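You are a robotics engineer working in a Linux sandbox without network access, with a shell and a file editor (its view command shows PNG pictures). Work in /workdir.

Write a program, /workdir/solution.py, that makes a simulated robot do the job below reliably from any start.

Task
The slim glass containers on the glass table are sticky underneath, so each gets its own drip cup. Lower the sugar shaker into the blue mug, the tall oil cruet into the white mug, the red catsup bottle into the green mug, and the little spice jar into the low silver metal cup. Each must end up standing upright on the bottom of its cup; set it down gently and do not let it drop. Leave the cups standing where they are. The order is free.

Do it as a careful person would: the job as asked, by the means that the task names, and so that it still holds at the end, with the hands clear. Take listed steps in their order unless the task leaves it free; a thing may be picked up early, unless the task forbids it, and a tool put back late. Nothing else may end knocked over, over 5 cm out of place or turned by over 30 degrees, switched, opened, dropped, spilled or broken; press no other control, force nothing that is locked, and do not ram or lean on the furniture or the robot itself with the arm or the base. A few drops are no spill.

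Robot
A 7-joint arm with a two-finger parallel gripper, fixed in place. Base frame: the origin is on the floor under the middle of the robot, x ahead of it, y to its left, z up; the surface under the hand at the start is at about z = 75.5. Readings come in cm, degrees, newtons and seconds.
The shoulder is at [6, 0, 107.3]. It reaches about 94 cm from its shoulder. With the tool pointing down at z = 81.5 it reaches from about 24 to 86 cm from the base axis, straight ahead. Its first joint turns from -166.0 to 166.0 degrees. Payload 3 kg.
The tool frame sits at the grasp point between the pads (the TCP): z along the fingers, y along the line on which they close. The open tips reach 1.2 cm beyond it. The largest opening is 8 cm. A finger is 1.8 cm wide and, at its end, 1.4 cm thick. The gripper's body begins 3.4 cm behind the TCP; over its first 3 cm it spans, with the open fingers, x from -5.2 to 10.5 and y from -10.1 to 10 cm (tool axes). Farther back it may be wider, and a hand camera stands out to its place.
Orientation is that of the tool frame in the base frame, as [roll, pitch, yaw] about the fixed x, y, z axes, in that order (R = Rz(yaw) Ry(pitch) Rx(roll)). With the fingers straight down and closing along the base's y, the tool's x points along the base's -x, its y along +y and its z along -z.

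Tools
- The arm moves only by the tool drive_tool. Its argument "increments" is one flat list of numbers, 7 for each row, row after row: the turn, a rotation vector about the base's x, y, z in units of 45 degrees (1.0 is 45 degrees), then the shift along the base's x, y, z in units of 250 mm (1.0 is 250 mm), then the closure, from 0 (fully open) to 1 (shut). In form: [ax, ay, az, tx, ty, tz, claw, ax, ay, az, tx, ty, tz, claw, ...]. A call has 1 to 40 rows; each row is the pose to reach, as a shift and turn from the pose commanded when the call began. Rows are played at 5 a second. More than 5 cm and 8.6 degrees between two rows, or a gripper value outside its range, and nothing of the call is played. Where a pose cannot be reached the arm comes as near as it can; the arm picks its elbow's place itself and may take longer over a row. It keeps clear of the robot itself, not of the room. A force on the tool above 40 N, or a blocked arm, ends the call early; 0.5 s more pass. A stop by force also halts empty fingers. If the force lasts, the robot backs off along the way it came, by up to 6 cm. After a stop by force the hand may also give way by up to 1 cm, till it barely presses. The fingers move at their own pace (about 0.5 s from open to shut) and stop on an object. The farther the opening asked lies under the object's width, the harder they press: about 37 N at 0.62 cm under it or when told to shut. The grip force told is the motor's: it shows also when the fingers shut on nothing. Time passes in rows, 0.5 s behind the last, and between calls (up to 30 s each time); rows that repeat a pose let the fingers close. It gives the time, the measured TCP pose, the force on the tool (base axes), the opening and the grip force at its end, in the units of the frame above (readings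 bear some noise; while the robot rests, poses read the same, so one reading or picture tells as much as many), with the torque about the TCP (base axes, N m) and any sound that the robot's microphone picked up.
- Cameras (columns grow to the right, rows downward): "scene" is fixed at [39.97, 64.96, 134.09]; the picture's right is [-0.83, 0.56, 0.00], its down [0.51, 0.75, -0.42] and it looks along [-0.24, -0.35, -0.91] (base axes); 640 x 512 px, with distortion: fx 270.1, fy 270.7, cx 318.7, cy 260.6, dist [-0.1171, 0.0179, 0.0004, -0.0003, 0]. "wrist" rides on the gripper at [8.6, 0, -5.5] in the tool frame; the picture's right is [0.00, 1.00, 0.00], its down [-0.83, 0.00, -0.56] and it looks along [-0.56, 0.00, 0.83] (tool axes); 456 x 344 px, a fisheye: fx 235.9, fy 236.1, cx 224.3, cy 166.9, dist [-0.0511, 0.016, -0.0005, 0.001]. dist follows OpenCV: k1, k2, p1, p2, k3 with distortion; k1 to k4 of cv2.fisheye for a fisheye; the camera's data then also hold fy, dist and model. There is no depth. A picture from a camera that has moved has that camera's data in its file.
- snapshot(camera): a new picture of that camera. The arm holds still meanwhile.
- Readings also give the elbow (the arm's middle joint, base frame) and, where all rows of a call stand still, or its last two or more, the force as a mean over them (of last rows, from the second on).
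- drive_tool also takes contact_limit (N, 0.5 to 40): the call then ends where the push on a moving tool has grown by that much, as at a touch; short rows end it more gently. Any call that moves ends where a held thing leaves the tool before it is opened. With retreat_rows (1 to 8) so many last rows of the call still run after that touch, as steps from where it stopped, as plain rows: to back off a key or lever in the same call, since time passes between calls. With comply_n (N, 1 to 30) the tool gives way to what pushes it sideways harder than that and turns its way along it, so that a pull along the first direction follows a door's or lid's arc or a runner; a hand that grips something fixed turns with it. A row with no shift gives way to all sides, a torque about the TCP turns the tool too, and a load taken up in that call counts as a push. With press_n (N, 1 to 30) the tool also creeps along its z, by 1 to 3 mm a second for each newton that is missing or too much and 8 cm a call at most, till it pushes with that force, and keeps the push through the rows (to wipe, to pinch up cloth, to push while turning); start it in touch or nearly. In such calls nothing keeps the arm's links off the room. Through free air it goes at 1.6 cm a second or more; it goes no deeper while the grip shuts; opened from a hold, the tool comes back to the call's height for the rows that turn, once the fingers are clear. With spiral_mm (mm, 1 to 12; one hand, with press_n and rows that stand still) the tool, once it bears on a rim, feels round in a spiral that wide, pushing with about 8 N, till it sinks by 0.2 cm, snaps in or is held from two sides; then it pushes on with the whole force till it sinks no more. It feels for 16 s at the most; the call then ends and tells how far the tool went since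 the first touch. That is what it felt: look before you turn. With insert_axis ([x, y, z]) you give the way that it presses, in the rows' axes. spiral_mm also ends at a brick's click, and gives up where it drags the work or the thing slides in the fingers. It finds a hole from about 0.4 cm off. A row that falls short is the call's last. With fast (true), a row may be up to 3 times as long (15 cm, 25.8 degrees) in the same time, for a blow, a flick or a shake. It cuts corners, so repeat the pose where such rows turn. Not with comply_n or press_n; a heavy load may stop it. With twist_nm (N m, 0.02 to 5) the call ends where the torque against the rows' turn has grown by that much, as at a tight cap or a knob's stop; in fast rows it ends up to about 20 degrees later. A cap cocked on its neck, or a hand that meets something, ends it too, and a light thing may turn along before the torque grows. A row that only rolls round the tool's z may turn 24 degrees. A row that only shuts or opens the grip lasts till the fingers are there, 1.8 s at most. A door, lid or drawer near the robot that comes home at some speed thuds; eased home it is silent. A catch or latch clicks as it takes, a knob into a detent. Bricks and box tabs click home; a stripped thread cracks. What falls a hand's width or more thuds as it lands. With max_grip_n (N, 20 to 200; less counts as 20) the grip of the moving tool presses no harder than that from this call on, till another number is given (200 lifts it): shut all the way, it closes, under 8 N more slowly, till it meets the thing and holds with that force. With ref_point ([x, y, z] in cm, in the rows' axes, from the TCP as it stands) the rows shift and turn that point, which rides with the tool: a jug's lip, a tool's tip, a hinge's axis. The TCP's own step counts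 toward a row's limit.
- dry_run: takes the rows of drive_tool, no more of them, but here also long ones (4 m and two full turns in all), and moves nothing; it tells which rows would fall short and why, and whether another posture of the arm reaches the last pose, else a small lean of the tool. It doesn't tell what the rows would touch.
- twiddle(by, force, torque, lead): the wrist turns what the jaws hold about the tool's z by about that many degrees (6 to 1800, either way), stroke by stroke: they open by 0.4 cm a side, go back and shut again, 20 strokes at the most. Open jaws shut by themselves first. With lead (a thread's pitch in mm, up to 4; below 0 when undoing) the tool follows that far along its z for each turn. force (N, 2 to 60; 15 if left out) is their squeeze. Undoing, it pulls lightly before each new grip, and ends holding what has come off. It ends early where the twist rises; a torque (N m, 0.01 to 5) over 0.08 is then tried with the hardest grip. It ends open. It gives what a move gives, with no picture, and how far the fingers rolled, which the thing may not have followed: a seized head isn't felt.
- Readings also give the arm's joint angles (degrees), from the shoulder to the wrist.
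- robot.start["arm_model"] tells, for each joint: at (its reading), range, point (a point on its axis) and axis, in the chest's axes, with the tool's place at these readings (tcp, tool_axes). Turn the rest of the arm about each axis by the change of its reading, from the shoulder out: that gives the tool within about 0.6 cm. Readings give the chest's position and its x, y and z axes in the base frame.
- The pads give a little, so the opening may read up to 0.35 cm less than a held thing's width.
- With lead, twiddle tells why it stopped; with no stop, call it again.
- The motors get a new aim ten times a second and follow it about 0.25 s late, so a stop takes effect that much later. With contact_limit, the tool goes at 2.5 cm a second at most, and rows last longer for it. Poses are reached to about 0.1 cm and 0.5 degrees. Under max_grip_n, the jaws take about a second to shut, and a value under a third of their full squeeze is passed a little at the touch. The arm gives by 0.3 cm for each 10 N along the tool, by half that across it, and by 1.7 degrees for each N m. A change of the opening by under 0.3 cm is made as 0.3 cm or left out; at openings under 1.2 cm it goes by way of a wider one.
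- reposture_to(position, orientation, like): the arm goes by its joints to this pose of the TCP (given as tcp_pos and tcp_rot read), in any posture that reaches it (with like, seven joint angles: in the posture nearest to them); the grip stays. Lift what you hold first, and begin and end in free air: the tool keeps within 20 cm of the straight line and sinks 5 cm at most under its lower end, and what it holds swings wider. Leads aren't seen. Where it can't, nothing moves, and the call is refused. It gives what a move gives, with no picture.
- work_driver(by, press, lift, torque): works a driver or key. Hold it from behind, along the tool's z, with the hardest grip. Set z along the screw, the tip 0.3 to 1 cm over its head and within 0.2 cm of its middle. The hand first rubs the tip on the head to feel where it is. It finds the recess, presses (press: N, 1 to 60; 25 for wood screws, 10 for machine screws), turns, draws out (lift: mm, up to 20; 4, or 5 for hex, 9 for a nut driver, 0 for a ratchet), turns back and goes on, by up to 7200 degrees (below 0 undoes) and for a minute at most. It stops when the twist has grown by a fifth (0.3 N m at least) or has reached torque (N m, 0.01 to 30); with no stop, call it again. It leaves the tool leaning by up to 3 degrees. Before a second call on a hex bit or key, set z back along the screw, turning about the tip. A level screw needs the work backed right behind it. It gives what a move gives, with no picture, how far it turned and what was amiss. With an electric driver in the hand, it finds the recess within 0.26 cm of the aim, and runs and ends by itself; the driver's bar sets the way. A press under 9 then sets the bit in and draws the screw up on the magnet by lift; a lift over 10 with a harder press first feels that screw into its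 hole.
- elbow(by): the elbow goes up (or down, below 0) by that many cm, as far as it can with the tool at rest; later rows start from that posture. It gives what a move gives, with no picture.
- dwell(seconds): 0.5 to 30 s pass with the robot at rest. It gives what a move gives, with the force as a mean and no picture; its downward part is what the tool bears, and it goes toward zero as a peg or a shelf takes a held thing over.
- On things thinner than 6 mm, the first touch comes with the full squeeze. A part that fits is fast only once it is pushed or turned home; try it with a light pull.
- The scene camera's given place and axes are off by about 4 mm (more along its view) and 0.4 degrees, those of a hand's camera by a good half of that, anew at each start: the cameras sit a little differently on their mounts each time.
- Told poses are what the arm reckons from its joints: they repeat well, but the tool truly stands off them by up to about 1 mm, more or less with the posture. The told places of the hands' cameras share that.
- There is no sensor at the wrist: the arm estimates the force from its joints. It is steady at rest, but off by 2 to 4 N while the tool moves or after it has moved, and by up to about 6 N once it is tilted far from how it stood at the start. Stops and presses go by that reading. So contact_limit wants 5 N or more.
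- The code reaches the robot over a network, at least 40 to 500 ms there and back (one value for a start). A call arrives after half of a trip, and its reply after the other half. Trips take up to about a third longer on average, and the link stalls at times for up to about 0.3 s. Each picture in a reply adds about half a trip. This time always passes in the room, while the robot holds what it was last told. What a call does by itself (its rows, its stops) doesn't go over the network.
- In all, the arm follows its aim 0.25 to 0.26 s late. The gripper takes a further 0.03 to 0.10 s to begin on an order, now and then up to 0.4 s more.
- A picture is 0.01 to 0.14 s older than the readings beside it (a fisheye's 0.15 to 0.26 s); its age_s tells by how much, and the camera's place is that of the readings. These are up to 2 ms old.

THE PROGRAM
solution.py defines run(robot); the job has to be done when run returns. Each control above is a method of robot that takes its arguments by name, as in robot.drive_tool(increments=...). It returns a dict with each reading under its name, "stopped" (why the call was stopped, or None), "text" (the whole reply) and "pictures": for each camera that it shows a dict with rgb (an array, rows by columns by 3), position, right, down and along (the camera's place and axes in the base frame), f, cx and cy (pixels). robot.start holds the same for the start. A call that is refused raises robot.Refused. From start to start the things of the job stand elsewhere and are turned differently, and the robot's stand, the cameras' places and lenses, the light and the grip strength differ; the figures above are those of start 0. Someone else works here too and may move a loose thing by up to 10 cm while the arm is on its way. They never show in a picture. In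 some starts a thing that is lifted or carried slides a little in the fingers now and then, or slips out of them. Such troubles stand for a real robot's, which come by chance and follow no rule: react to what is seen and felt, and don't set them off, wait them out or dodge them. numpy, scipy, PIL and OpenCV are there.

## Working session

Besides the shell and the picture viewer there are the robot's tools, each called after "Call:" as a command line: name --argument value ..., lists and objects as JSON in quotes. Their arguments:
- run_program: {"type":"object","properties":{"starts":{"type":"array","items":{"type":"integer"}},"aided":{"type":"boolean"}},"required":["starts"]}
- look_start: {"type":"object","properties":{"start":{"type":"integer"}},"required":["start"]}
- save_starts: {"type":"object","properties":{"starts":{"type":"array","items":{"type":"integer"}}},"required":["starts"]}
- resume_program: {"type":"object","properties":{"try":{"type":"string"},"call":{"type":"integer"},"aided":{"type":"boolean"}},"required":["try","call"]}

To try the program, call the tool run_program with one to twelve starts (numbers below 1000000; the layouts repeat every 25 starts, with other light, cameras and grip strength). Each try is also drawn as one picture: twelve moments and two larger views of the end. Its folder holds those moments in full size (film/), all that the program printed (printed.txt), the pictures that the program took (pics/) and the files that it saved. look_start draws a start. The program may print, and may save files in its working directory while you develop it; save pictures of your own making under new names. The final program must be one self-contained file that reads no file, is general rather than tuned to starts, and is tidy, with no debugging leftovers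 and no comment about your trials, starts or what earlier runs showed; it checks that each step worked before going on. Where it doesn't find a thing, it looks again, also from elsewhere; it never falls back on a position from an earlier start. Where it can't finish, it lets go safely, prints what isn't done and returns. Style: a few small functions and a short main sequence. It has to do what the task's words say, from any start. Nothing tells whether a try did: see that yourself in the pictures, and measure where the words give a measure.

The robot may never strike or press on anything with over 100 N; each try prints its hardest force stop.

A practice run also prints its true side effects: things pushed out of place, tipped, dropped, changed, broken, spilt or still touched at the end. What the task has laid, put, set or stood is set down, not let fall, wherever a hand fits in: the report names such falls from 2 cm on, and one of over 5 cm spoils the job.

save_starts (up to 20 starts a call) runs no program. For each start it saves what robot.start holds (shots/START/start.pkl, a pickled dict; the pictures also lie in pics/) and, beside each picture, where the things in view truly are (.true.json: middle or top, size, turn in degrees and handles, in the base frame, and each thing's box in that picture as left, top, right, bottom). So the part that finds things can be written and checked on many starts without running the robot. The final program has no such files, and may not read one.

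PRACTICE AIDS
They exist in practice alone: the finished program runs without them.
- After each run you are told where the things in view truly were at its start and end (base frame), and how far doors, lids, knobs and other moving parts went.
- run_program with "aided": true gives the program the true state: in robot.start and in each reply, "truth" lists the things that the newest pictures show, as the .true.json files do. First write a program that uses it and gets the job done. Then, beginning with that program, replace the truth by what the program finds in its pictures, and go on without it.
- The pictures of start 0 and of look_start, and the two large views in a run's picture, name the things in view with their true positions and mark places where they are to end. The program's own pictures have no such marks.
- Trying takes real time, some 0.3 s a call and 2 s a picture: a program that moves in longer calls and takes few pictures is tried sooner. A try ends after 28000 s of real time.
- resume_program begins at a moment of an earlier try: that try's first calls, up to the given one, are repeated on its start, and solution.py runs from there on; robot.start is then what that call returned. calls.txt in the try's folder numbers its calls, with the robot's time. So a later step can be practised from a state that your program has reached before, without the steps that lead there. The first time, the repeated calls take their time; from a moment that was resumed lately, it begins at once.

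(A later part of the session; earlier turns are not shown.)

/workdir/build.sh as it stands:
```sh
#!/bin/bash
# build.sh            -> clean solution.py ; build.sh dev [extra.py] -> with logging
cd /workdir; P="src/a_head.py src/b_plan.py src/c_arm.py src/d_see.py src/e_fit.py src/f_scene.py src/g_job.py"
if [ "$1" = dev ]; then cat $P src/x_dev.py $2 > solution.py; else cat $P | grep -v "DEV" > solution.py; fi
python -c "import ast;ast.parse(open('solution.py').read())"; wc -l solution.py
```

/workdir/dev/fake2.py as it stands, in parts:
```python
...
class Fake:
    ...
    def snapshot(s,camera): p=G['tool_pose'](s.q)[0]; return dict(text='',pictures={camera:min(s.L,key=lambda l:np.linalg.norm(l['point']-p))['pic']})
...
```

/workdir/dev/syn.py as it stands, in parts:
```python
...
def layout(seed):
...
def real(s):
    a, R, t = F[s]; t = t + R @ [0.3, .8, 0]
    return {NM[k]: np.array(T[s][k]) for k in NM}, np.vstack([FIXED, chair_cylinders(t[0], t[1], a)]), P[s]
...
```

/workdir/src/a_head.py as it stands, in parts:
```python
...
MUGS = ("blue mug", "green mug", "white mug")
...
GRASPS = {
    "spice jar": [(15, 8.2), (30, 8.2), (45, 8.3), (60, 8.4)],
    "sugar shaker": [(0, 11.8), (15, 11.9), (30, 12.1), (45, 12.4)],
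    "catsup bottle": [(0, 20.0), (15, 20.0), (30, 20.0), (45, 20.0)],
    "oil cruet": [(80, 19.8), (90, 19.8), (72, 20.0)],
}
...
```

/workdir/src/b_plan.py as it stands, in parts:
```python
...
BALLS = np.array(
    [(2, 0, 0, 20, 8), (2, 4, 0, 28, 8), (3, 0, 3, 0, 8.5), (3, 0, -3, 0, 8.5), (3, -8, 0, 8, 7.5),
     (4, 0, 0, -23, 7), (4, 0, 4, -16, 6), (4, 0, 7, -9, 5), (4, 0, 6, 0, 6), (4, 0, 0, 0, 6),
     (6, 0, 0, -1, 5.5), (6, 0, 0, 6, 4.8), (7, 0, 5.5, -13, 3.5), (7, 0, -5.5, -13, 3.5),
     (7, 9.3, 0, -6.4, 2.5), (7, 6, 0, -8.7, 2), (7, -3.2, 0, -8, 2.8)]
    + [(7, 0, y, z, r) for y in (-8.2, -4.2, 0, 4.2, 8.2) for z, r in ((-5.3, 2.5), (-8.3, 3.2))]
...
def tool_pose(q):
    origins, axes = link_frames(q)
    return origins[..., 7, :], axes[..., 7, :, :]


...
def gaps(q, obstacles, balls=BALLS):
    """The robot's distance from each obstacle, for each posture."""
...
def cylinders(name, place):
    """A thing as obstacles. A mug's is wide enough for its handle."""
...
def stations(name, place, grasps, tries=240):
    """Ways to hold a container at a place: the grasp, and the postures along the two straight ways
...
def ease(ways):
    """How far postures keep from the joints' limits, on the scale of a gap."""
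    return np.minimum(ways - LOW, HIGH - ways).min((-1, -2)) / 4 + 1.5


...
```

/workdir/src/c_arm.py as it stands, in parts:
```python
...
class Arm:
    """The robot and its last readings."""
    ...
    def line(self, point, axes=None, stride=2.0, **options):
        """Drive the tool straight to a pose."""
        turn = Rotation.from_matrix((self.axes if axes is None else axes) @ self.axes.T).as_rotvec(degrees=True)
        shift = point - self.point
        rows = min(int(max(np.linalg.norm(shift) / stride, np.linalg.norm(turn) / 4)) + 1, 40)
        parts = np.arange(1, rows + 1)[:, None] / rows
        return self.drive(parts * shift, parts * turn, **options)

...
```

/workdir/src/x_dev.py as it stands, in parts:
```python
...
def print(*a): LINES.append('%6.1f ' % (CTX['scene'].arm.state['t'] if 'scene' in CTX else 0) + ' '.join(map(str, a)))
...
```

Call:
run_program --starts '[1004,2014,3020,40000,50005,60017,70006,123446,234562,345613,456723,567816]'

```text
start 1004: the program ran to its end; ended at 298 s after 184 calls; force stops 0; side effects: none; picture: runs/019_start1004/film.png
truly, at the start (base frame, cm): sugar shaker middle [26.4, 31.5, 82.2], turned 41.0 degrees; spice jar middle [23.2, 67.2, 80.5], turned -36.0 degrees; oil cruet middle [22.8, 46.7, 86.5], turned 93.0 degrees; catsup bottle middle [26.9, 55.2, 86.1], turned 135.0 degrees; mug top [38.7, 62.9, 76.1], turned 130.0 degrees; shaker cap middle [26.4, 31.5, 88.5], turned 41.0 degrees; cruet stopper middle [22.8, 46.7, 100.8], turned 93.0 degrees; mug middle [53.6, 33.4, 80.3], turned -136.0 degrees; mug middle [50.5, 52.4, 80.3], turned -138.0 degrees; mug middle [37.8, 64.1, 80.3], turned 130.0 degrees; tin cup middle [60.8, 59.7, 78.5], turned -144.0 degrees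; shopping list middle [53.0, 9.2, 75.6], its own corners [[60.4, 9.3, 75.5], [49.4, 15.7, 75.5], [45.6, 9.1, 75.5], [56.6, 2.7, 75.5]], 100% lying open
truly, at the end (base frame, cm): sugar shaker middle [54.7, 34.6, 82.8], turned 21.0 degrees; spice jar middle [60.8, 59.7, 80.9], turned 17.0 degrees; oil cruet middle [51.5, 53.5, 87.1], turned 50.0 degrees; catsup bottle middle [38.7, 62.9, 87.0], turned 157.0 degrees
 298.2 resurvey True set() touches 4 wall 1427

start 2014: the program ran to its end; ended at 294 s after 183 calls; force stops 0; side effects: none; picture: runs/019_start2014/film.png
truly, at the start (base frame, cm): sugar shaker middle [34.2, 35.5, 82.2], turned 36.0 degrees; mug top [62.6, 53.2, 76.1], turned -54.0 degrees; spice jar middle [18.0, 63.2, 80.5], turned 166.0 degrees; grounds cup top [54.0, 73.1, 75.9], turned -47.0 degrees; oil cruet middle [37.3, 47.2, 86.5], turned -111.0 degrees; mug top [43.9, 57.4, 76.1], turned 110.0 degrees; catsup bottle middle [25.0, 48.0, 86.1], turned -180.0 degrees; mug top [31.0, 65.0, 76.1], turned 180.0 degrees; shaker cap middle [34.2, 35.5, 88.5], turned 36.0 degrees; cruet stopper middle [37.3, 47.2, 100.8], turned -111.0 degrees; mug middle [43.4, 58.9, 80.3], turned 110.0 degrees; mug middle [63.5, 51.9, 80.3], turned -54.0 degrees; shopping list middle [76.0, 34.0, 75.6], its own corners [[81.2, 39.3, 75.5], [68.9, 36.0, 75.5], [70.8, 28.7, 75.5], [83.1, 32.0, 75.5]], 100% lying open
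truly, at the end (base frame, cm): sugar shaker middle [62.6, 53.2, 82.8], turned 51.0 degrees; spice jar middle [54.0, 73.0, 80.9], turned 171.0 degrees; grounds cup top [54.0, 73.1, 75.9], turned -47.0 degrees; oil cruet middle [43.7, 57.4, 87.1], turned -121.0 degrees; catsup bottle middle [31.0, 65.0, 87.1], turned -159.0 degrees; cruet stopper middle [43.8, 57.4, 101.4], turned -121.0 degrees
 294.0 resurvey False set() touches 4 wall 1232

start 3020: the program ran to its end; ended at 398 s after 199 calls; force stops 0; side effects: none; picture: runs/019_start3020/film.png
truly, at the start (base frame, cm): sugar shaker middle [42.6, 36.7, 82.2], turned 104.0 degrees; mug top [56.0, 73.0, 76.1], turned -93.0 degrees; spice jar middle [6.3, 57.6, 80.5], turned 32.0 degrees; grounds cup top [44.5, 78.7, 75.9], turned -132.0 degrees; oil cruet middle [19.1, 43.4, 86.5], turned 26.0 degrees; catsup bottle middle [15.0, 53.0, 86.1], turned -180.0 degrees; mug top [37.3, 64.4, 76.1], turned 179.0 degrees; shaker cap middle [42.6, 36.7, 88.5], turned 104.0 degrees; cruet stopper middle [19.1, 43.4, 100.8], turned 26.0 degrees; mug middle [48.3, 50.0, 80.3], turned -166.0 degrees; shopping list middle [66.0, 39.0, 75.6], its own corners [[71.2, 44.3, 75.5], [58.9, 41.0, 75.5], [60.8, 33.7, 75.5], [73.1, 37.0, 75.5]], 100% lying open
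truly, at the end (base frame, cm): sugar shaker middle [55.9, 73.0, 82.8], turned 113.0 degrees; spice jar middle [44.4, 78.7, 80.9], turned 48.0 degrees; grounds cup top [44.5, 78.7, 75.9], turned -133.0 degrees; oil cruet middle [49.8, 50.4, 87.1], turned -17.0 degrees; catsup bottle middle [37.4, 64.3, 87.1], turned 161.0 degrees
 397.7 resurvey False set() touches 4 wall 1465

start 40000: the program ran to its end; ended at 290 s after 181 calls; force stops 0; side effects: none; picture: runs/019_start40000/film.png
truly, at the start (base frame, cm): sugar shaker middle [56.0, 30.2, 82.2], turned 116.0 degrees; mug top [57.5, 44.1, 76.1], turned -175.0 degrees; spice jar middle [14.3, 49.7, 80.5], turned 22.0 degrees; grounds cup top [46.5, 73.9, 75.9], turned 72.0 degrees; oil cruet middle [38.3, 45.3, 86.5], turned -105.0 degrees; mug top [59.9, 70.4, 76.1], turned -93.0 degrees; catsup bottle middle [25.0, 48.0, 86.1], turned -180.0 degrees; shaker cap middle [56.0, 30.2, 88.5], turned 116.0 degrees; cruet stopper middle [38.3, 45.3, 100.8], turned -105.0 degrees
truly, at the end (base frame, cm): sugar shaker middle [57.4, 44.0, 82.8], turned 126.0 degrees; spice jar middle [46.5, 73.9, 80.9], turned -176.0 degrees; grounds cup top [46.5, 73.9, 75.9], turned 72.0 degrees; oil cruet middle [59.8, 70.3, 87.1], turned -138.0 degrees; catsup bottle middle [45.1, 61.8, 87.0], turned 168.0 degrees
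 290.4 resurvey True set() touches 4 wall 1372

start 50005: the program ran to its end; ended at 320 s after 190 calls; force stops 0; side effects: none; picture: runs/019_start50005/film.png
truly, at the start (base frame, cm): sugar shaker middle [48.5, 43.5, 82.2], turned 127.0 degrees; spice jar middle [7.1, 63.1, 80.5], turned 75.0 degrees; grounds cup top [41.8, 76.8, 75.9], turned -111.0 degrees; oil cruet middle [28.8, 43.3, 86.5], turned 75.0 degrees; catsup bottle middle [20.0, 53.0, 86.1], turned 180.0 degrees; mug top [21.2, 63.4, 76.1], turned -11.0 degrees; cruet stopper middle [28.8, 43.3, 100.8], turned 75.0 degrees
truly, at the end (base frame, cm): sugar shaker middle [51.9, 54.3, 82.8], turned 91.0 degrees; spice jar middle [41.8, 76.7, 80.9], turned 145.0 degrees; grounds cup top [41.8, 76.8, 75.9], turned -111.0 degrees; oil cruet middle [38.4, 58.4, 87.1], turned 53.0 degrees; catsup bottle middle [21.2, 63.3, 87.0], turned 176.0 degrees; cruet stopper middle [38.4, 58.4, 101.4], turned 53.0 degrees
 320.2 resurvey False set() touches 4 wall 1260

start 60017: the program ran to its end; ended at 522 s after 272 calls; force stops 0; side effects: none; picture: runs/019_start60017/film.png
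truly, at the start (base frame, cm): sugar shaker middle [58.5, 40.3, 82.2], turned 83.0 degrees; mug top [59.6, 65.3, 76.1], turned -174.0 degrees; spice jar middle [6.9, 65.8, 80.5], turned 145.0 degrees; grounds cup top [42.5, 77.4, 75.9], turned 71.0 degrees; oil cruet middle [30.9, 48.8, 86.5], turned -4.0 degrees; mug top [39.0, 58.0, 76.1], turned 179.0 degrees; catsup bottle middle [20.0, 53.0, 86.1], turned 180.0 degrees; mug top [22.8, 63.8, 76.1], turned 84.0 degrees; shaker cap middle [58.5, 40.3, 88.5], turned 83.0 degrees; cruet stopper middle [30.9, 48.8, 100.8], turned -4.0 degrees
truly, at the end (base frame, cm): sugar shaker middle [59.6, 65.3, 82.8], turned 139.0 degrees; spice jar middle [42.5, 77.5, 80.9], turned -131.0 degrees; grounds cup top [42.5, 77.4, 75.9], turned 71.0 degrees; oil cruet middle [39.1, 58.0, 87.1], turned -17.0 degrees; catsup bottle middle [22.8, 63.8, 87.1], turned 172.0 degrees; cruet stopper middle [39.1, 58.0, 101.4], turned -17.0 degrees
 132.2 Setback: the green mug cannot be seen where expected.
 521.5 resurvey True set() touches 5 wall 2097

start 70006: the program ran to its end; ended at 364 s after 188 calls; force stops 0; side effects: none; picture: runs/019_start70006/film.png
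truly, at the start (base frame, cm): sugar shaker middle [30.7, 40.2, 82.2], turned -14.0 degrees; spice jar middle [16.8, 79.8, 80.5], turned -113.0 degrees; grounds cup top [54.7, 70.7, 75.9], turned 58.0 degrees; oil cruet middle [13.3, 49.8, 86.5], turned 161.0 degrees; mug top [25.0, 54.9, 76.1], turned 56.0 degrees; catsup bottle middle [12.7, 62.2, 86.1], turned 135.0 degrees; mug top [42.1, 60.5, 76.1], turned 33.0 degrees; shaker cap middle [30.7, 40.2, 88.5], turned -14.0 degrees; cruet stopper middle [13.3, 49.8, 100.8], turned 161.0 degrees; mug middle [25.9, 56.2, 80.3], turned 56.0 degrees; mug middle [43.5, 61.4, 80.3], turned 33.0 degrees; mug middle [50.9, 47.7, 80.3], turned 105.0 degrees; shopping list middle [38.9, 16.3, 75.6], its own corners [[46.3, 16.4, 75.5], [35.3, 22.7, 75.5], [31.5, 16.2, 75.5], [42.5, 9.8, 75.5]], 100% lying open; tin cup middle [54.7, 70.7, 78.5], turned 58.0 degrees
truly, at the end (base frame, cm): sugar shaker middle [51.2, 46.2, 82.8], turned -29.0 degrees; spice jar middle [54.7, 70.8, 80.9], turned -38.0 degrees; grounds cup top [54.7, 70.7, 75.9], turned 58.0 degrees; oil cruet middle [25.0, 55.0, 87.1], turned 139.0 degrees; catsup bottle middle [42.2, 60.6, 87.1], turned 80.0 degrees; cruet stopper middle [25.0, 55.0, 101.4], turned 139.0 degrees
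 363.6 resurvey True set() touches 4 wall 1398

start 123446: the program ran to its end; ended at 291 s after 185 calls; force stops 0; side effects: none; picture: runs/019_start123446/film.png
truly, at the start (base frame, cm): sugar shaker middle [46.4, 21.5, 82.2], turned 4.0 degrees; mug top [68.2, 23.4, 76.1], turned -73.0 degrees; spice jar middle [49.7, 68.2, 80.5], turned -153.0 degrees; grounds cup top [84.0, 21.5, 75.9], turned -151.0 degrees; oil cruet middle [51.0, 51.1, 86.5], turned -107.0 degrees; catsup bottle middle [48.0, 60.0, 86.1], turned 90.0 degrees; mug top [69.1, 37.2, 76.1], turned 151.0 degrees; shaker cap middle [46.4, 21.5, 88.5], turned 4.0 degrees; mug middle [46.2, 34.1, 80.3], turned -176.0 degrees; cruet stopper middle [51.0, 51.1, 100.8], turned -107.0 degrees; shopping list middle [34.0, 9.0, 75.6], its own corners [[39.3, 3.9, 75.5], [36.0, 16.1, 75.5], [28.7, 14.2, 75.5], [32.0, 1.9, 75.5]], 100% lying open
truly, at the end (base frame, cm): sugar shaker middle [68.2, 23.4, 82.8], turned -5.0 degrees; mug top [68.2, 23.4, 76.1], turned -73.0 degrees; spice jar middle [84.0, 21.6, 80.9], turned 154.0 degrees; grounds cup top [84.0, 21.5, 75.9], turned -151.0 degrees; oil cruet middle [47.9, 34.1, 87.1], turned -104.0 degrees; catsup bottle middle [69.1, 37.3, 87.1], turned 61.0 degrees
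 291.3 resurvey True set() touches 4 wall 1204

start 234562: the program ran to its end; ended at 378 s after 191 calls; force stops 0; side effects: none; picture: runs/019_start234562/film.png
truly, at the start (base frame, cm): sugar shaker middle [33.5, 13.0, 82.2], turned -4.0 degrees; spice jar middle [63.4, 61.2, 80.5], turned -60.0 degrees; grounds cup top [95.9, 7.8, 75.9], turned -10.0 degrees; oil cruet middle [45.8, 35.5, 86.5], turned -93.0 degrees; mug top [62.8, 31.9, 76.1], turned 116.0 degrees; catsup bottle middle [53.0, 45.0, 86.1], turned 90.0 degrees; shaker cap middle [33.5, 13.0, 88.5], turned -4.0 degrees; shopping list middle [39.0, -6.0, 75.6], its own corners [[44.3, -11.1, 75.5], [41.0, 1.1, 75.5], [33.7, -0.8, 75.5], [37.0, -13.1, 75.5]], 100% lying open; mug middle [51.4, 11.9, 80.3], turned 79.0 degrees; cruet stopper middle [45.8, 35.5, 100.8], turned -93.0 degrees; quilted mat middle [66.9, -15.9, 75.7], its own corners [[88.3, -0.4, 75.8], [46.1, -2.1, 75.7], [46.2, -30.7, 75.0], [88.3, -29.0, 75.7]], 100% lying open
truly, at the end (base frame, cm): sugar shaker middle [51.0, 10.6, 82.8], turned 6.0 degrees; spice jar middle [95.9, 7.9, 80.9], turned -99.0 degrees; grounds cup top [95.9, 7.8, 75.9], turned -10.0 degrees; oil cruet middle [62.8, 32.1, 87.1], turned -117.0 degrees; mug top [62.8, 31.9, 76.1], turned 116.0 degrees; catsup bottle middle [76.7, 22.7, 86.9], turned 62.0 degrees
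truly, parts that move: glass cleaner bottle trigger turns from 0 (shut) to 20 (open) degrees: -0 at the start, -0 to -0 on the way, -0 at the end
 377.7 resurvey True set() touches 4 wall 1539

start 345613: the program ran to its end; ended at 422 s after 222 calls; force stops 0; side effects: none; picture: runs/019_start345613/film.png
truly, at the start (base frame, cm): sugar shaker middle [37.8, 27.3, 82.2], turned 77.0 degrees; mug top [54.2, 50.6, 76.1], turned 100.0 degrees; spice jar middle [12.7, 41.9, 80.5], turned -94.0 degrees; grounds cup top [43.7, 60.5, 75.9], turned -1.0 degrees; oil cruet middle [33.8, 37.5, 86.5], turned 100.0 degrees; mug top [41.8, 49.2, 76.1], turned -91.0 degrees; catsup bottle middle [20.0, 43.0, 86.1], turned 180.0 degrees; mug top [21.9, 56.7, 76.1], turned -7.0 degrees; cruet stopper middle [33.8, 37.5, 100.8], turned 100.0 degrees; mug middle [23.5, 56.5, 80.3], turned -7.0 degrees; shaker cap middle [37.8, 27.3, 88.5], turned 77.0 degrees; mug middle [41.8, 47.6, 80.3], turned -91.0 degrees
truly, at the end (base frame, cm): sugar shaker middle [54.1, 50.6, 82.8], turned 86.0 degrees; spice jar middle [43.7, 60.6, 80.9], turned -39.0 degrees; oil cruet middle [41.8, 49.3, 87.1], turned 94.0 degrees; catsup bottle middle [21.8, 56.6, 87.1], turned -176.0 degrees; cruet stopper middle [41.8, 49.3, 101.4], turned 94.0 degrees
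 189.6 Setback: the oil cruet cannot be seen where expected.
 370.5 Setback: no container can be reached freely.
 370.5 Setback: no container can be reached freely.
 370.5 Setback: no container can be reached freely.
 370.5 Setback: no container can be reached freely.
 370.5 Setback: no container can be reached freely.
 370.5 Setback: no container can be reached freely.
 370.5 Setback: no container can be reached freely.
 370.5 Setback: no container can be reached freely.
 370.5 Setback: no container can be reached freely.
 370.5 Setback: no container can be reached freely.
 370.5 Setback: no container can be reached freely.
 370.5 Setback: no container can be reached freely.
 370.5 Setback: no container can be reached freely.
 370.5 Setback: no container can be reached freely.
 370.5 Setback: no container can be reached freely.
 370.5 The spice jar is NOT in the metal cup.
 421.6 resurvey True set() touches 4 wall 1507

start 456723: the program ran to its end; ended at 369 s after 189 calls; force stops 0; side effects: none; picture: runs/019_start456723/film.png
truly, at the start (base frame, cm): sugar shaker middle [32.8, 28.4, 82.2], turned 51.0 degrees; spice jar middle [21.6, 67.9, 80.5], turned 75.0 degrees; oil cruet middle [22.3, 38.6, 86.5], turned -174.0 degrees; mug top [33.7, 47.5, 76.1], turned -143.0 degrees; catsup bottle middle [19.8, 55.2, 86.1], turned 135.0 degrees; shaker cap middle [32.8, 28.4, 88.5], turned 51.0 degrees; cruet stopper middle [22.3, 38.6, 100.8], turned -174.0 degrees; mug middle [32.4, 46.6, 80.3], turned -143.0 degrees; mug middle [59.9, 42.9, 80.3], turned 37.0 degrees; mug middle [53.6, 55.9, 80.3], turned 134.0 degrees; shopping list middle [46.0, 9.2, 75.6], its own corners [[53.4, 9.3, 75.5], [42.4, 15.7, 75.5], [38.6, 9.1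, 75.5], [49.6, 2.7, 75.5]], 100% lying open; tin cup middle [60.7, 64.0, 78.5], turned -29.0 degrees; quilted mat middle [72.7, 21.9, 75.7], its own corners [[76.9, 47.9, 75.8], [48.2, 17.0, 75.7], [68.5, -3.2, 75.0], [97.1, 27.7, 75.7]], 100% lying open
truly, at the end (base frame, cm): sugar shaker middle [58.6, 42.0, 82.8], turned 48.0 degrees; spice jar middle [60.7, 64.1, 80.9], turned -168.0 degrees; oil cruet middle [33.6, 47.5, 87.1], turned 167.0 degrees; catsup bottle middle [54.7, 54.8, 87.0], turned 106.0 degrees; cruet stopper middle [33.6, 47.5, 101.4], turned 167.0 degrees
 368.4 resurvey True set() touches 4 wall 1424

start 567816: the program ran to its end; ended at 323 s after 183 calls; force stops 0; side effects: none; picture: runs/019_start567816/film.png
truly, at the start (base frame, cm): sugar shaker middle [43.2, 27.6, 82.2], turned 149.0 degrees; mug top [53.6, 51.1, 76.1], turned 133.0 degrees; spice jar middle [11.9, 39.6, 80.5], turned -173.0 degrees; grounds cup top [48.1, 71.2, 75.9], turned -49.0 degrees; oil cruet middle [39.6, 36.5, 86.5], turned -66.0 degrees; mug top [34.4, 54.9, 76.1], turned 9.0 degrees; catsup bottle middle [20.0, 43.0, 86.1], turned 180.0 degrees; mug top [23.0, 54.7, 76.1], turned -153.0 degrees; shaker cap middle [43.2, 27.6, 88.5], turned 149.0 degrees; cruet stopper middle [39.6, 36.5, 100.8], turned -66.0 degrees; shopping list middle [71.0, 29.0, 75.6], its own corners [[76.2, 34.3, 75.5], [63.9, 31.0, 75.5], [65.9, 23.7, 75.5], [78.1, 26.9, 75.5]], 100% lying open
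truly, at the end (base frame, cm): sugar shaker middle [53.7, 51.2, 82.8], turned 125.0 degrees; mug top [53.6, 51.1, 76.1], turned 133.0 degrees; spice jar middle [48.2, 71.2, 80.9], turned -113.0 degrees; grounds cup top [48.1, 71.2, 75.9], turned -49.0 degrees; oil cruet middle [34.4, 54.9, 87.1], turned -65.0 degrees; catsup bottle middle [23.0, 54.8, 87.1], turned -176.0 degrees; cruet stopper middle [34.4, 54.9, 101.4], turned -65.0 degrees
 322.4 resurvey True set() touches 4 wall 1305
```

```bash
cd /workdir; for r in 019_start60017; do echo == $r; grep -v "route" runs/$r/log.txt | sed -n 14,50p | cut -c1-170; done; echo == 345613; grep -v route runs/019_start345613/log.txt | awk '$1>140 && $1<260' | cut -c1-170; for r in runs/019*; do echo $r $(grep "in cup" $r/log.txt | head -4 | awk '{print $NF}') / $(grep "in cup" $r/log.txt | tail -4 | awk '{print $NF}'); done
```

```text
== 019_start60017
  67.8 DBG see sugar shaker 0.63 442 
  70.4 DBG see sugar shaker 0.65 619 
  74.9 DBG grip sugar shaker 5.08 36.4
  76.9 DBG view seen 1.00 room 2.4 far 8 dist 27
 101.6 DBG see blue mug 0.66 324 [0.4 0.  0.  0.  0.  0. ]
 101.6 DBG see green mug 0.36 203 [0.4 0.  0.  0.  0.  0. ]
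 101.6 DBG see sugar shaker 0.53 527 
 132.2 DBG see green mug 0.21 230 
 132.2 DBG see sugar shaker 0.50 524 
 132.2 Setback: the green mug cannot be seen where expected.
 133.6 DBG see sugar shaker 0.51 514 
 147.0 DBG see sugar shaker 0.53 525 
 158.7 DBG touch True [-0.03  0.06  0.05  0.01 -0.01 -0.  ] [0.5, 0.7, -2.0] [-0.09, 0.02, 0.23]
 159.8 DBG see sugar shaker 0.50 521 
 196.9 DBG found white mug [39.2 58. ] 0.60
 196.9 DBG found sugar shaker [58.6 40.2] 0.57
 196.9 DBG found blue mug [59.6 65.2] 0.42
 196.9 DBG found oil cruet [31.  48.8] 0.42
 196.9 DBG found metal cup [42.8 77.6] 0.37
 196.9 DBG found catsup bottle [20.  52.8] 0.33
 196.9 DBG found green mug [22.8 63.6] 0.24
 196.9 DBG found spice jar [ 6.8 65.6] 0.24
 196.9 DBG in cup spice jar 0.09
 196.9 DBG in cup sugar shaker 0.12
 196.9 DBG in cup catsup bottle 0.07
 196.9 DBG in cup oil cruet 0.16
 196.9 DBG plan [('cat', 0, 4.0), ('spi', 60, 0.8), ('sug', 30, 2.0), ('oil', 80, 4.0)]
 234.0 DBG see catsup bottle 0.53 380 
 236.6 DBG see catsup bottle 0.64 513 
 241.3 DBG grip catsup bottle 2.69 37.0
 243.3 DBG view seen 1.00 room 3.6 far 12 dist 34
 252.0 DBG see green mug 0.63 177 
 252.0 DBG see catsup bottle 0.68 572 
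 254.8 DBG see catsup bottle 0.71 563 
 265.5 DBG touch True [ 0.11  0.03  1.04 -0.   -0.   -0.  ] [0.7, -1.2, -5.5] [0.08, -0.1, 0.26]
 266.6 DBG see catsup bottle 0.65 423 
 270.1 DBG view seen 1.00 room 4.0 far 6 dist 24
== 345613
 147.6 DBG see metal cup 0.68 262 
 147.6 DBG see spice jar 0.62 524 
 152.4 DBG see spice jar 0.61 527 
 163.7 DBG touch True [-0.01  0.04  0.26 -0.    0.01 -0.  ] [-1.6, -1.2, 1.4] [0.03, -0.43, 0.05]
 165.0 DBG see spice jar 0.70 375 
 169.3 DBG view seen 1.00 room 4.2 far 0 dist 21
 171.9 DBG see metal cup 0.62 306 
 171.9 DBG see spice jar 0.53 314 
 171.9 DBG stands [-0.05  0.05  0.43 -0.    0.01 -0.  ]
 171.9 DBG plan [('sug', 0, 2.9), ('oil', 80, 4.0)]
 183.0 DBG see sugar shaker 0.55 525 
 183.0 DBG see oil cruet 0.35 360 
 186.2 DBG see sugar shaker 0.61 697 
 186.2 DBG see oil cruet 0.26 209 
 189.6 Setback: the oil cruet cannot be seen where expected.
 229.0 DBG found sugar shaker [37.8 27.2] 0.64
 229.0 DBG found white mug [41.6 49.2] 0.63
 229.0 DBG found oil cruet [33.8 37.4] 0.49
 229.0 DBG found green mug [21.4 56.6] 0.33
 229.0 DBG found blue mug [54.  50.2] 0.32
 229.0 DBG found metal cup [43.8 61. ] 0.27
 229.0 DBG found catsup bottle [21.6 56. ] 0.19
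 229.0 DBG found spice jar [-10.2  67. ] 0.10
 229.0 DBG in cup spice jar 0.29
 229.0 DBG in cup sugar shaker 0.14
 229.0 DBG in cup catsup bottle 0.39
 229.0 DBG in cup oil cruet 0.12
 229.0 DBG plan [('sug', 0, 3.1), None, ('oil', 80, 4.0)]
runs/019_start1004 0.12 0.16 0.15 0.21 / 0.35 0.47 0.38 0.43
runs/019_start123446 0.17 0.10 0.09 0.16 / 0.38 0.43 0.42 0.49
runs/019_start2014 0.11 0.18 0.16 0.12 / 0.24 0.42 0.40 0.42
runs/019_start234562 0.09 0.15 0.23 0.19 / 0.39 0.50 0.42 0.52
runs/019_start3020 0.08 0.14 0.20 0.10 / 0.27 0.41 0.39 0.44
runs/019_start345613 0.06 0.16 0.03 0.09 / 0.29 0.41 0.40 0.51
runs/019_start40000 0.10 0.13 0.15 0.18 / 0.34 0.40 0.48 0.40
runs/019_start456723 0.07 0.17 0.19 0.16 / 0.35 0.48 0.39 0.54
runs/019_start50005 0.11 0.11 0.02 0.08 / 0.29 0.40 0.39 0.45
runs/019_start567816 0.09 0.20 0.08 0.17 / 0.31 0.43 0.41 0.49
runs/019_start60017 0.07 0.11 0.09 0.15 / 0.32 0.42 0.39 0.44
runs/019_start70006 0.11 0.11 0.16 0.15 / 0.35 0.51 0.41 0.46
```

```bash
cd /workdir; wc -l /tmp/syn.txt; head -1 /tmp/syn.txt; grep None /tmp/syn.txt | cut -c1-150; python - <<'EOF'
import re
v=[]
for l in open('/tmp/syn.txt').read().split('\n')[1:-1]:
    p=eval(l[l.index('['):l.index(']')+1]); v.append(min([x[2] if x else -9 for x in p]))
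import numpy as np; print(np.histogram(v,[-10,-1,0,.5,1,1.5,5])[0])
EOF
```

```text
151 /tmp/syn.txt
90.47148722111292
14 [('oil', 80, 4.0), None, ('sug', 15, 2.9), ('cat', 0, 4.0)] [ 28. -19.] reach 85
76 [('sug', 30, 2.3), None, ('oil', 80, 3.7), ('cat', 0, 4.0)] [39. -3.] reach 89
110 [('sug', 0, 4.0), None, ('oil', 80, 4.0), ('cat', 30, 2.8)] [31. -7.] reach 88
129 [('cat', 0, 3.2), None, ('oil', 80, 3.1), ('sug', 0, 4.0)] [30. -9.] reach 90
[ 13   0   4   6  12 115]
```

```bash
cd /workdir; python - <<'EOF'
for l in open('/tmp/syn.txt').read().split('\n')[1:-1]:
    p=eval(l[l.index('['):l.index(']')+1])
    if min([x[2] if x else -9 for x in p])<0.5: print(l[:140])
EOF
cat > dev/tight.py <<'EOF'
import sys; args = sys.argv[1:]; sys.argv = sys.argv[:1]; __name__ = 'x'
exec(open('/workdir/dev/syn.py').read()); print = builtins.print
GRASPS['spice jar'] = [(l, 8.2 + (l > 40) * .15) for l in (-30, -15, 0, 15, 30, 45, 60, 75)]
for a in args:
    pl, room, p = real(int(a[1:])) if a[0] == 'r' else layout(int(a)); print(a, p['tin'].round(0), pl['metal cup'].round(0))
    obs = np.vstack([room] + [cylinders(n, pl[n]) for n in MUGS])
    for gi, (lean, h) in enumerate(GRASPS['spice jar']):
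        g, ways = stations('spice jar', pl['metal cup'], [gi], 1500)
        if not len(g): continue
        G = gaps(ways, obs); s = np.minimum(G.min((1, 2)), ease(ways)); i = s.argmax(); k, o = np.unravel_index(G[i].argmin(), G[i].shape)
        b = np.argmin([gaps(ways[i, k], obs[o:o + 1], BALLS[j:j + 1])[0] for j in range(len(BALLS))]); ax = tool_pose(ways[i, 4])[1]
        print('  lean', lean, 'n', len(g), 'gap %.1f ease %.1f' % (G[i].min(), ease(ways[i])), 'step', k, 'obs', o, obs[o, 2:], 'ball', BALLS[b], 'head %.0f' % (np.degrees(np.arctan2(ax[1, 0], ax[0, 0]) - np.arctan2(pl['metal cup'][1], pl['metal cup'][0] - 6))))
EOF
OMP_NUM_THREADS=1 python dev/tight.py r4 r14 r20 14 76 110
```

```text
14 [('oil', 80, 4.0), None, ('sug', 15, 2.9), ('cat', 0, 4.0)] [ 28. -19.] reach 85
19 [('cat', 15, 3.6), ('spi', 60, 0.2), ('oil', 80, 4.0), ('sug', 0, 4.0)] [29. -7.] reach 88
27 [('cat', 0, 4.0), ('spi', 15, -6.1), ('oil', 80, 2.4), ('sug', 0, 4.0)] [ 28. -15.] reach 85
61 [('oil', 80, 4.0), ('spi', 45, -4.3), ('sug', 0, 4.0), ('cat', 30, 3.3)] [ 34. -15.] reach 78
70 [('sug', 45, 2.0), ('oil', 80, 4.0), ('cat', 0, 4.0), ('spi', 15, -6.0)] [ 37. -16.] reach 90
73 [('oil', 80, 3.5), ('cat', 30, 3.2), ('spi', 45, 0.1), ('sug', 0, 3.2)] [ 31. -20.] reach 77
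76 [('sug', 30, 2.3), None, ('oil', 80, 3.7), ('cat', 0, 4.0)] [39. -3.] reach 89
83 [('oil', 80, 4.0), ('spi', 30, -3.1), ('sug', 0, 4.0), ('cat', 15, 1.8)] [ 31. -13.] reach 81
87 [('cat', 0, 4.0), ('spi', 15, -5.4), ('sug', 30, 3.9), ('oil', 80, 3.9)] [29.  3.] reach 90
101 [('cat', 15, 2.5), ('spi', 45, 0.2), ('oil', 80, 4.0), ('sug', 0, 4.0)] [38. -7.] reach 87
110 [('sug', 0, 4.0), None, ('oil', 80, 4.0), ('cat', 30, 2.8)] [31. -7.] reach 88
124 [('cat', 30, 3.1), ('oil', 80, 4.0), ('sug', 0, 3.1), ('spi', 30, -3.3)] [ 27. -17.] reach 80
126 [('sug', 0, 4.0), ('oil', 80, 4.0), ('cat', 15, 3.4), ('spi', 45, -6.7)] [ 31. -16.] reach 79
129 [('cat', 0, 3.2), None, ('oil', 80, 3.1), ('sug', 0, 4.0)] [30. -9.] reach 90
133 [('cat', 0, 4.0), ('spi', 15, -1.6), ('oil', 80, 3.2), ('sug', 0, 3.9)] [ 27. -16.] reach 88
137 [('oil', 80, 4.0), ('sug', 30, 2.2), ('spi', 15, -5.2), ('cat', 45, 3.9)] [ 35. -12.] reach 90
138 [('cat', 0, 4.0), ('spi', 30, 0.2), ('sug', 15, 1.9), ('oil', 80, 4.0)] [ 36. -18.] reach 85
r4 [ 28. -17.] [61. 60.]
  lean -30 n 263 gap -1.4 ease 9.5 step 4 obs 23 [ 7.4 84.1] ball [7.  0.  4.7 0.3 1.2] head -130
  lean -15 n 287 gap -1.4 ease 8.5 step 4 obs 23 [ 7.4 84.1] ball [7.  0.  4.7 0.3 1.2] head -130
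  lean 15 n 567 gap 0.1 ease 3.8 step 4 obs 23 [ 7.4 84.1] ball [ 7.   0.  -4.7  0.3  1.2] head 28
  lean 30 n 531 gap 0.2 ease 8.3 step 4 obs 23 [ 7.4 84.1] ball [ 7.   0.  -5.2 -2.   1.6] head 19
  lean 45 n 589 gap -0.1 ease 4.0 step 4 obs 22 [ 4.1 85.1] ball [ 7.  -3.2  0.  -8.   2.8] head 15
  lean 60 n 411 gap -0.9 ease 10.8 step 4 obs 22 [ 4.1 85.1] ball [ 7.   0.  -8.2 -5.3  2.5] head 40
  lean 75 n 288 gap -1.4 ease 4.9 step 4 obs 23 [ 7.4 84.1] ball [ 7.   0.  -4.7  0.3  1.2] head 73
r14 [ 36. -19.] [54. 73.]
  lean 30 n 265 gap 2.7 ease 2.5 step 0 obs 1 [  9. 112.] ball [ 2.  0.  0. 20.  8.] head 23
  lean 45 n 330 gap 2.3 ease 2.6 step 4 obs 25 [ 4.1 85.1] ball [4. 0. 0. 0. 6.] head 29
  lean 60 n 251 gap 1.1 ease 7.5 step 4 obs 26 [ 7.4 84.1] ball [ 7.   0.  -8.2 -8.3  3.2] head 30
  lean 75 n 179 gap -1.1 ease 6.6 step 4 obs 25 [ 4.1 85.1] ball [  7.    0.   -5.5 -13.    3.5] head 30
r20 [ 36. -18.] [44. 79.]
  lean 30 n 271 gap 0.3 ease 4.7 step 4 obs 22 [ 7.4 84.1] ball [7.  0.  4.7 0.3 1.2] head -27
  lean 45 n 400 gap 0.4 ease 2.8 step 4 obs 22 [ 7.4 84.1] ball [ 7.   0.   5.2 -2.   1.6] head 51
  lean 60 n 242 gap -0.9 ease 6.0 step 4 obs 21 [ 4.1 85.1] ball [ 7.   0.   8.2 -5.3  2.5] head 46
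  lean 75 n 175 gap -2.2 ease 4.3 step 4 obs 21 [ 4.1 85.1] ball [ 7.   0.   8.2 -8.3  3.2] head 51
14 [ 28. -19.] [41. 78.]
  lean -30 n 48 gap -0.8 ease 4.2 step 4 obs 26 [ 7.4 84.1] ball [7.  0.  4.7 0.3 1.2] head -130
  lean 15 n 83 gap -3.8 ease 1.5 step 5 obs 17 [  2.2 123.5] ball [ 7.   0.  -8.2 -8.3  3.2] head 14
  lean 30 n 361 gap 0.1 ease 2.1 step 4 obs 26 [ 7.4 84.1] ball [ 7.   0.  -5.2 -2.   1.6] head 33
  lean 45 n 459 gap -0.2 ease 2.4 step 4 obs 26 [ 7.4 84.1] ball [ 7.   0.  -5.2 -2.   1.6] head 30
  lean 60 n 329 gap -1.2 ease 6.6 step 4 obs 26 [ 7.4 84.1] ball [ 7.   0.  -4.7  0.3  1.2] head 55
  lean 75 n 191 gap -2.3 ease 5.0 step 4 obs 25 [ 4.1 85.1] ball [ 7.   0.  -8.2 -5.3  2.5] head 58
76 [39. -3.] [77. 54.]
  lean 30 n 138 gap -1.5 ease 2.7 step 0 obs 20 [  2.2  111.83] ball [4. 0. 0. 0. 6.] head -8
  lean 45 n 308 gap -3.2 ease 3.1 step 4 obs 15 [ 6.  90.5] ball [4. 0. 6. 0. 6.] head -40
  lean 60 n 225 gap -2.1 ease 2.1 step 4 obs 21 [  2.2 123.5] ball [ 4.  0.  7. -9.  5.] head 40
  lean 75 n 133 gap 0.6 ease 4.9 step 4 obs 32 [ 7.4 84.1] ball [ 6.   0.   0.  -1.   5.5] head 42
110 [31. -7.] [44. 79.]
  lean 30 n 257 gap -1.1 ease 1.5 step 4 obs 21 [  2.2 123.5] ball [4. 0. 6. 0. 6.] head 29
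  lean 45 n 350 gap -0.4 ease 2.2 step 4 obs 27 [ 4.1 85.1] ball [ 7.  -3.2  0.  -8.   2.8] head 27
  lean 60 n 258 gap -2.3 ease 1.5 step 2 obs 21 [  2.2 123.5] ball [ 7.   0.  -8.2 -8.3  3.2] head 18
  lean 75 n 170 gap -4.0 ease 4.6 step 4 obs 28 [ 7.4 84.1] ball [ 7.  -3.2  0.  -8.   2.8] head 15
```

```bash
cd /workdir; cat runs/018*/log.txt runs/019*/log.txt | grep "DBG see" | awk '$6<0.4{print $4, $6, $7}' | sort | awk '{a[$1]=a[$1]" "$2"/"$3} END{for(k in a) print k, a[k]}'; grep -h -A1 "grip catsup" runs/018_start52/log.txt; grep -B6 -A8 "touch" runs/018_start52/log.txt | grep -A3 -B3 "touch" | grep -B2 -A2 catsup | head -20; echo; for r in runs/018* runs/019*; do echo $r $(grep -A1 "DBG touch" $r/log.txt | grep -B1 "see catsup" | grep touch | cut -c18-); done; grep -h EVENT runs/019*/log.txt
```

```text
oil  0.26/209 0.33/334 0.33/513 0.35/360 0.36/224 0.37/208 0.38/326 0.38/354 0.39/274 0.39/336 0.39/526
white  0.00/0
sugar  0.38/359
spice  0.25/266 0.29/220 0.32/194 0.32/319 0.32/387 0.34/193 0.34/270 0.35/197 0.35/256 0.35/396 0.38/276 0.39/378
green  0.21/230 0.36/203
 119.8 DBG see white mug 0.73 326 
--
 145.7 DBG see catsup bottle 0.68 552 
 145.7 DBG route short 0.0 len 8
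 149.7 DBG see catsup bottle 0.66 568 
 161.5 DBG touch True [ 0.    0.1   0.61 -0.    0.    0.  ] [-0.3, -1.1, -5.8] [0.23, -0.3, -0.16]
 162.6 DBG see catsup bottle 0.62 430 
 166.7 DBG route short 0.0 len 8
 169.1 DBG see green mug 0.65 268 

runs/018_start51 True [ 0.05 -0. 0.99 -0.01 0. -0. ] [0.7, -0.5, -4.4] [-0.12, -0.18, 0.26]
runs/018_start52 True [ 0. 0.1 0.61 -0. 0. 0. ] [-0.3, -1.1, -5.8] [0.23, -0.3, -0.16]
runs/018_start53 True [ 0.11 0.04 0.94 -0. 0. -0. ] [-0.3, 1.5, -5.2] [-0.13, 0.11, 0.03]
runs/019_start1004 True [ 0.06 -0.07 0.89 -0.01 0. -0. ] [-1.1, 0.1, -4.8] [-0.15, -0.39, 0.12]
runs/019_start123446 True [-0.01 -0.09 1.05 0. 0.01 -0. ] [-0.5, -2.4, -3.7] [0.18, -0.17, -0.05]
runs/019_start2014 True [-0.01 0.08 0.85 0. -0. -0. ] [-0.4, 0.8, -6.5] [0.14, 0.14, 0.02]
runs/019_start234562 True [ 0.02 -0.06 0.89 0. 0. -0. ] [0.9, 0.4, -4.8] [-0.07, 0.28, 0.28]
runs/019_start3020 True [-0.08 0.04 0.99 0. 0. 0. ] [-1.3, 1.0, -3.5] [0.1, 0.16, -0.04]
runs/019_start345613 True [ 0.08 0.11 0.93 -0.01 -0.01 -0. ] [-0.9, 0.7, -3.7] [0.12, -0.44, 0.0]
runs/019_start40000 True [-0.01 0.1 0.91 -0. 0. -0. ] [2.1, 2.1, -5.3] [-0.28, 0.01, 0.04]
runs/019_start456723 True [ 0.01 0.02 0.92 0.01 -0. -0. ] [-0.4, -0.1, -3.9] [-0.04, -0.05, 0.08]
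runs/019_start50005 True [ 0.12 0.05 0.9 -0. -0.01 -0. ] [-0.5, 0.1, -4.5] [-0.12, -0.11, 0.08]
runs/019_start567816 True [ 0.07 -0.04 1.04 -0. 0.01 -0. ] [-0.8, -0.5, -5.3] [0.0, -0.01, 0.1]
runs/019_start60017 True [ 0.11 0.03 1.04 -0. -0. -0. ] [0.7, -1.2, -5.5] [0.08, -0.1, 0.26]
runs/019_start70006 True [-0.01 -0.04 1. 0. -0. 0. ] [-0.6, 0.1, -3.7] [-0.07, -0.05, 0.08]
```

```bash
cd /workdir; grep -n "catsup\|touch" runs/019_start345613/log.txt | head -12; grep -n "drive_tool\|dwell" runs/019_start345613/calls.txt | awk '$2>60 && $2<115'; sed -n 1,30p src/x_aided.py | cut -c1-220
```

```text
12:  38.6 DBG found catsup bottle [19.8 43. ] 0.29
18:  38.6 DBG in cup catsup bottle 0.03
23:  68.9 DBG see catsup bottle 0.54 373 
25:  72.3 DBG see catsup bottle 0.68 506 
26:  77.6 DBG grip catsup bottle 2.68 32.0
30:  85.3 DBG see catsup bottle 0.64 551 
32:  89.5 DBG see catsup bottle 0.67 551 
33: 101.4 DBG touch True [ 0.08  0.11  0.93 -0.01 -0.01 -0.  ] [-0.9, 0.7, -3.7] [0.12, -0.44, 0.0]
34: 102.7 DBG see catsup bottle 0.55 421 
38: 109.7 DBG see catsup bottle 0.56 331 
51: 163.7 DBG touch True [-0.01  0.04  0.26 -0.    0.01 -0.  ] [-1.6, -1.2, 1.4] [0.03, -0.43, 0.05]
78: 229.0 DBG found catsup bottle [21.6 56. ] 0.19
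34:34 68.9 s dwell
36:36 71.0 s drive_tool
37:37 72.3 s dwell
39:39 75.7 s drive_tool
40:40 77.6 s drive_tool
41:41 79.8 s drive_tool
42:42 84.0 s drive_tool
43:43 85.3 s dwell
45:45 88.2 s drive_tool
46:46 89.5 s dwell
48:48 91.8 s drive_tool
49:49 93.1 s drive_tool
50:50 95.3 s drive_tool
51:51 98.9 s drive_tool
52:52 101.4 s drive_tool
53:53 102.7 s dwell
55:55 105.2 s drive_tool
56:56 107.2 s drive_tool
58:58 109.7 s dwell

import pickle
np.set_printoptions(precision=2, suppress=True, linewidth=200)
LOG = []
class World:
    def __init__(self, arm):
        self.arm = arm; self.places = {}; self.truth = {}
        t = [x for x in arm.robot.start['truth'] if x['name'] == 'catsup bottle'][0]
        a = (t['yaw'] % 360) - 180; o = np.array([*t['centre'][:2], 0]) - turned(a) @ [7, -44.5, 0]
        self.room = np.vstack([FIXED, chair_cylinders(o[0], o[1], a)])
        p = arm.robot.start['pictures']['wrist']
        self.mount = (np.array(p['position']) - arm.point) @ arm.axes, arm.axes.T @ np.array([p['right'], p['down'], p['along']]).T
        self.start = arm.robot.start['truth']
        self.places = dict(PLACES[int(np.argmin([np.hypot(*(p['catsup bottle'] - t['centre'][:2])) + sum(min(np.hypot(*(v - x.get('top', x.get('centre'))[:2])) for v in p.values()) for x in self.start) for p in PLACES]))
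    def note(self, truth):
        for t in truth:
            n = t['name']; xy = np.array(t.get('top', t.get('centre'))[:2])
            if n == 'grounds cup': n = 'metal cup'
            if n == 'mug':
                if 'top' not in t: continue
                n = min(['blue mug', 'green mug', 'white mug'], key=lambda m: np.hypot(*(self.places[m] - xy)))
            if n == 'metal cup' and 'top' not in t: continue
            if n in PROFILE:
                if n != self.held and np.hypot(*(self.places[n] - xy)) > 0.4: print('EVENT moved', n, self.places[n], xy, 't', self.arm.state['t'], t)
                self.places[n] = xy; self.truth[n] = t
    held = None
    def look(self, tag):
        if tag[:4] in ('back', 'near', 'vant', 'surv', 'hove', 'lift', 'grip', 'plac'): self.arm.state = self.arm.robot.dwell(seconds=0.5)
        r = self.arm.robot.snapshot(camera='wrist'); self.note(r['truth'])
        LOG.append(dict(tag=tag, pic=r['pictures']['wrist'], truth=r['truth'], places=dict(self.places), q=self.arm.q, point=self.arm.point, axes=self.arm.axes, opening=self.arm.state['opening'], held=self.held))
```

```bash
cd /workdir; cat > src/x_tap.py <<'EOF'

def run(robot):
    pr = builtins.print
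    arm = Arm(robot); arm.claw = 1
    def truth():
        t = robot.snapshot(camera='wrist')['truth']
        c = [x for x in t if x['name'] == 'catsup bottle'][0]
        m = min([x for x in t if x['name'] == 'mug'], key=lambda x: np.hypot(*(np.array(x.get('top', x.get('centre'))[:2]) - c['centre'][:2])))
        return c, m
    c, m = truth(); pr(c, m)
    home = arm.point; off = np.array(c['centre'][:2]) - (21.9, 56.7); home[:2] -= off; axes = arm.axes
    for dx in (-.16, -.08, 0, .08, .16):
        row = []
        for dy in (-.16, -.08, 0, .08, .16):
            arm.line(arm.point * (1, 1, 0) + (0, 0, home[2] + 0.6), axes, stride=1)
            arm.line(home + (dx, dy, 0.6), axes, stride=1)
            arm.line(home + (dx, dy, -1.2), axes, stride=0.15, contact_limit=6)
            row.append('%.2f(%.0f)' % (arm.point[2] - home[2], arm.state['ft_force'][2]))
        c, m = truth(); pr(dx, *row, c['centre'], m.get('top', m.get('centre')))
    arm.line(home + (0, 0, 0.6), axes, stride=1)
    for f in (6, 12, 20):
        arm.line(home + (0, 0, -1.8), axes, stride=0.15, contact_limit=f); pr(f, arm.point - home, arm.state['ft_force'], truth()[0]['centre'])
        arm.line(home + (0, 0, 0.6), axes, stride=1)
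EOF
./build.sh dev src/x_tap.py
```

```text
970 solution.py
```

Call:
resume_program --try "runs/019_start345613" --call 52 --aided true

```text
start 345613: the program ran to its end; ended at 232 s after 91 calls; force stops 0; side effects: syrup is still touched; picture: runs/020_start345613/film.png
truly, at the start (base frame, cm): sugar shaker middle [37.8, 27.3, 82.2], turned 77.0 degrees; mug top [54.2, 50.6, 76.1], turned 100.0 degrees; spice jar middle [12.7, 41.9, 80.5], turned -94.0 degrees; grounds cup top [43.7, 60.5, 75.9], turned -1.0 degrees; oil cruet middle [33.8, 37.5, 86.5], turned 100.0 degrees; mug top [41.8, 49.2, 76.1], turned -91.0 degrees; catsup bottle middle [20.0, 43.0, 86.1], turned 180.0 degrees; mug top [21.9, 56.7, 76.1], turned -7.0 degrees; cruet stopper middle [33.8, 37.5, 100.8], turned 100.0 degrees; mug middle [23.5, 56.5, 80.3], turned -7.0 degrees; shaker cap middle [37.8, 27.3, 88.5], turned 77.0 degrees; mug middle [41.8, 47.6, 80.3], turned -91.0 degrees
truly, at the end (base frame, cm): sugar shaker middle [37.8, 27.3, 82.2], turned 77.0 degrees; mug top [54.2, 50.6, 76.1], turned 100.0 degrees; spice jar middle [12.7, 41.9, 80.5], turned -94.0 degrees; grounds cup top [43.7, 60.5, 75.9], turned -1.0 degrees; oil cruet middle [33.8, 37.5, 86.5], turned 100.0 degrees; mug top [41.8, 49.2, 76.1], turned -91.0 degrees; catsup bottle middle [21.9, 56.6, 87.6], turned -179.0 degrees; mug middle [23.4, 56.7, 80.3], turned 1.0 degrees; cruet stopper middle [33.8, 37.5, 100.8], turned 100.0 degrees; mug middle [41.8, 47.6, 80.3], turned -91.0 degrees; tin cup middle [43.7, 60.5, 78.5], turned -1.0 degrees; shaker cap middle [37.8, 27.3, 88.5], turned 77.0 degrees; mug middle [54.0, 52.1, 80.3], turned 100.0 degrees; iron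 chair middle [8.3, 87.8, 73.0], turned -90.0 degrees; quilted mat middle [16.5, 92.4, 75.6], its own corners [[1.6, 114.8, 74.8], [0.2, 72.6, 75.6], [30.8, 70.6, 75.7], [32.1, 112.9, 75.8]], 100% lying open
{'name': 'catsup bottle', 'centre': [21.8, 56.6, 87.1], 'size': [6.6, 6.6, 21.2], 'yaw': -176.0, 'tilt': 1, 'foot_top_z': [76.4, 97.7]} {'name': 'mug', 'top': [21.9, 56.7, 76.1], 'size': [5.1, 5.1], 'yaw': -7.0}
-0.16 0.01(-5) 0.00(-4) -0.02(-5) -0.01(-4) 0.01(-3) [21.8, 56.8, 87.1] [21.9, 56.8, 76.1]
-0.08 0.01(-4) 0.00(-6) -0.02(-4) -0.02(-4) -0.02(-4) [21.8, 56.8, 87.0] [21.9, 56.9, 76.1]
0 -0.04(-5) -0.04(-4) -0.08(-5) -0.05(-4) -0.07(-6) [21.9, 56.8, 87.0] [21.9, 56.8, 76.1]
0.08 -0.09(-4) -0.10(-5) -0.13(-5) -0.12(-5) -0.14(-4) [21.9, 56.8, 86.9] [21.9, 56.8, 76.1]
0.16 -0.16(-5) -0.33(-4) -0.33(-5) -0.34(-8) -0.33(-5) [22.0, 56.8, 86.7] [21.9, 56.8, 76.1]
6 [ 0.07  0.05 -0.35] [-0.7, 0.8, -4.9] [21.9, 56.7, 86.7]
12 [-0.03  0.03 -0.33] [-2.2, -0.4, -3.9] [21.9, 56.7, 86.7]
20 [-0.01  0.05 -0.34] [-1.3, -1.6, -5.1] [21.8, 56.7, 86.7]
```

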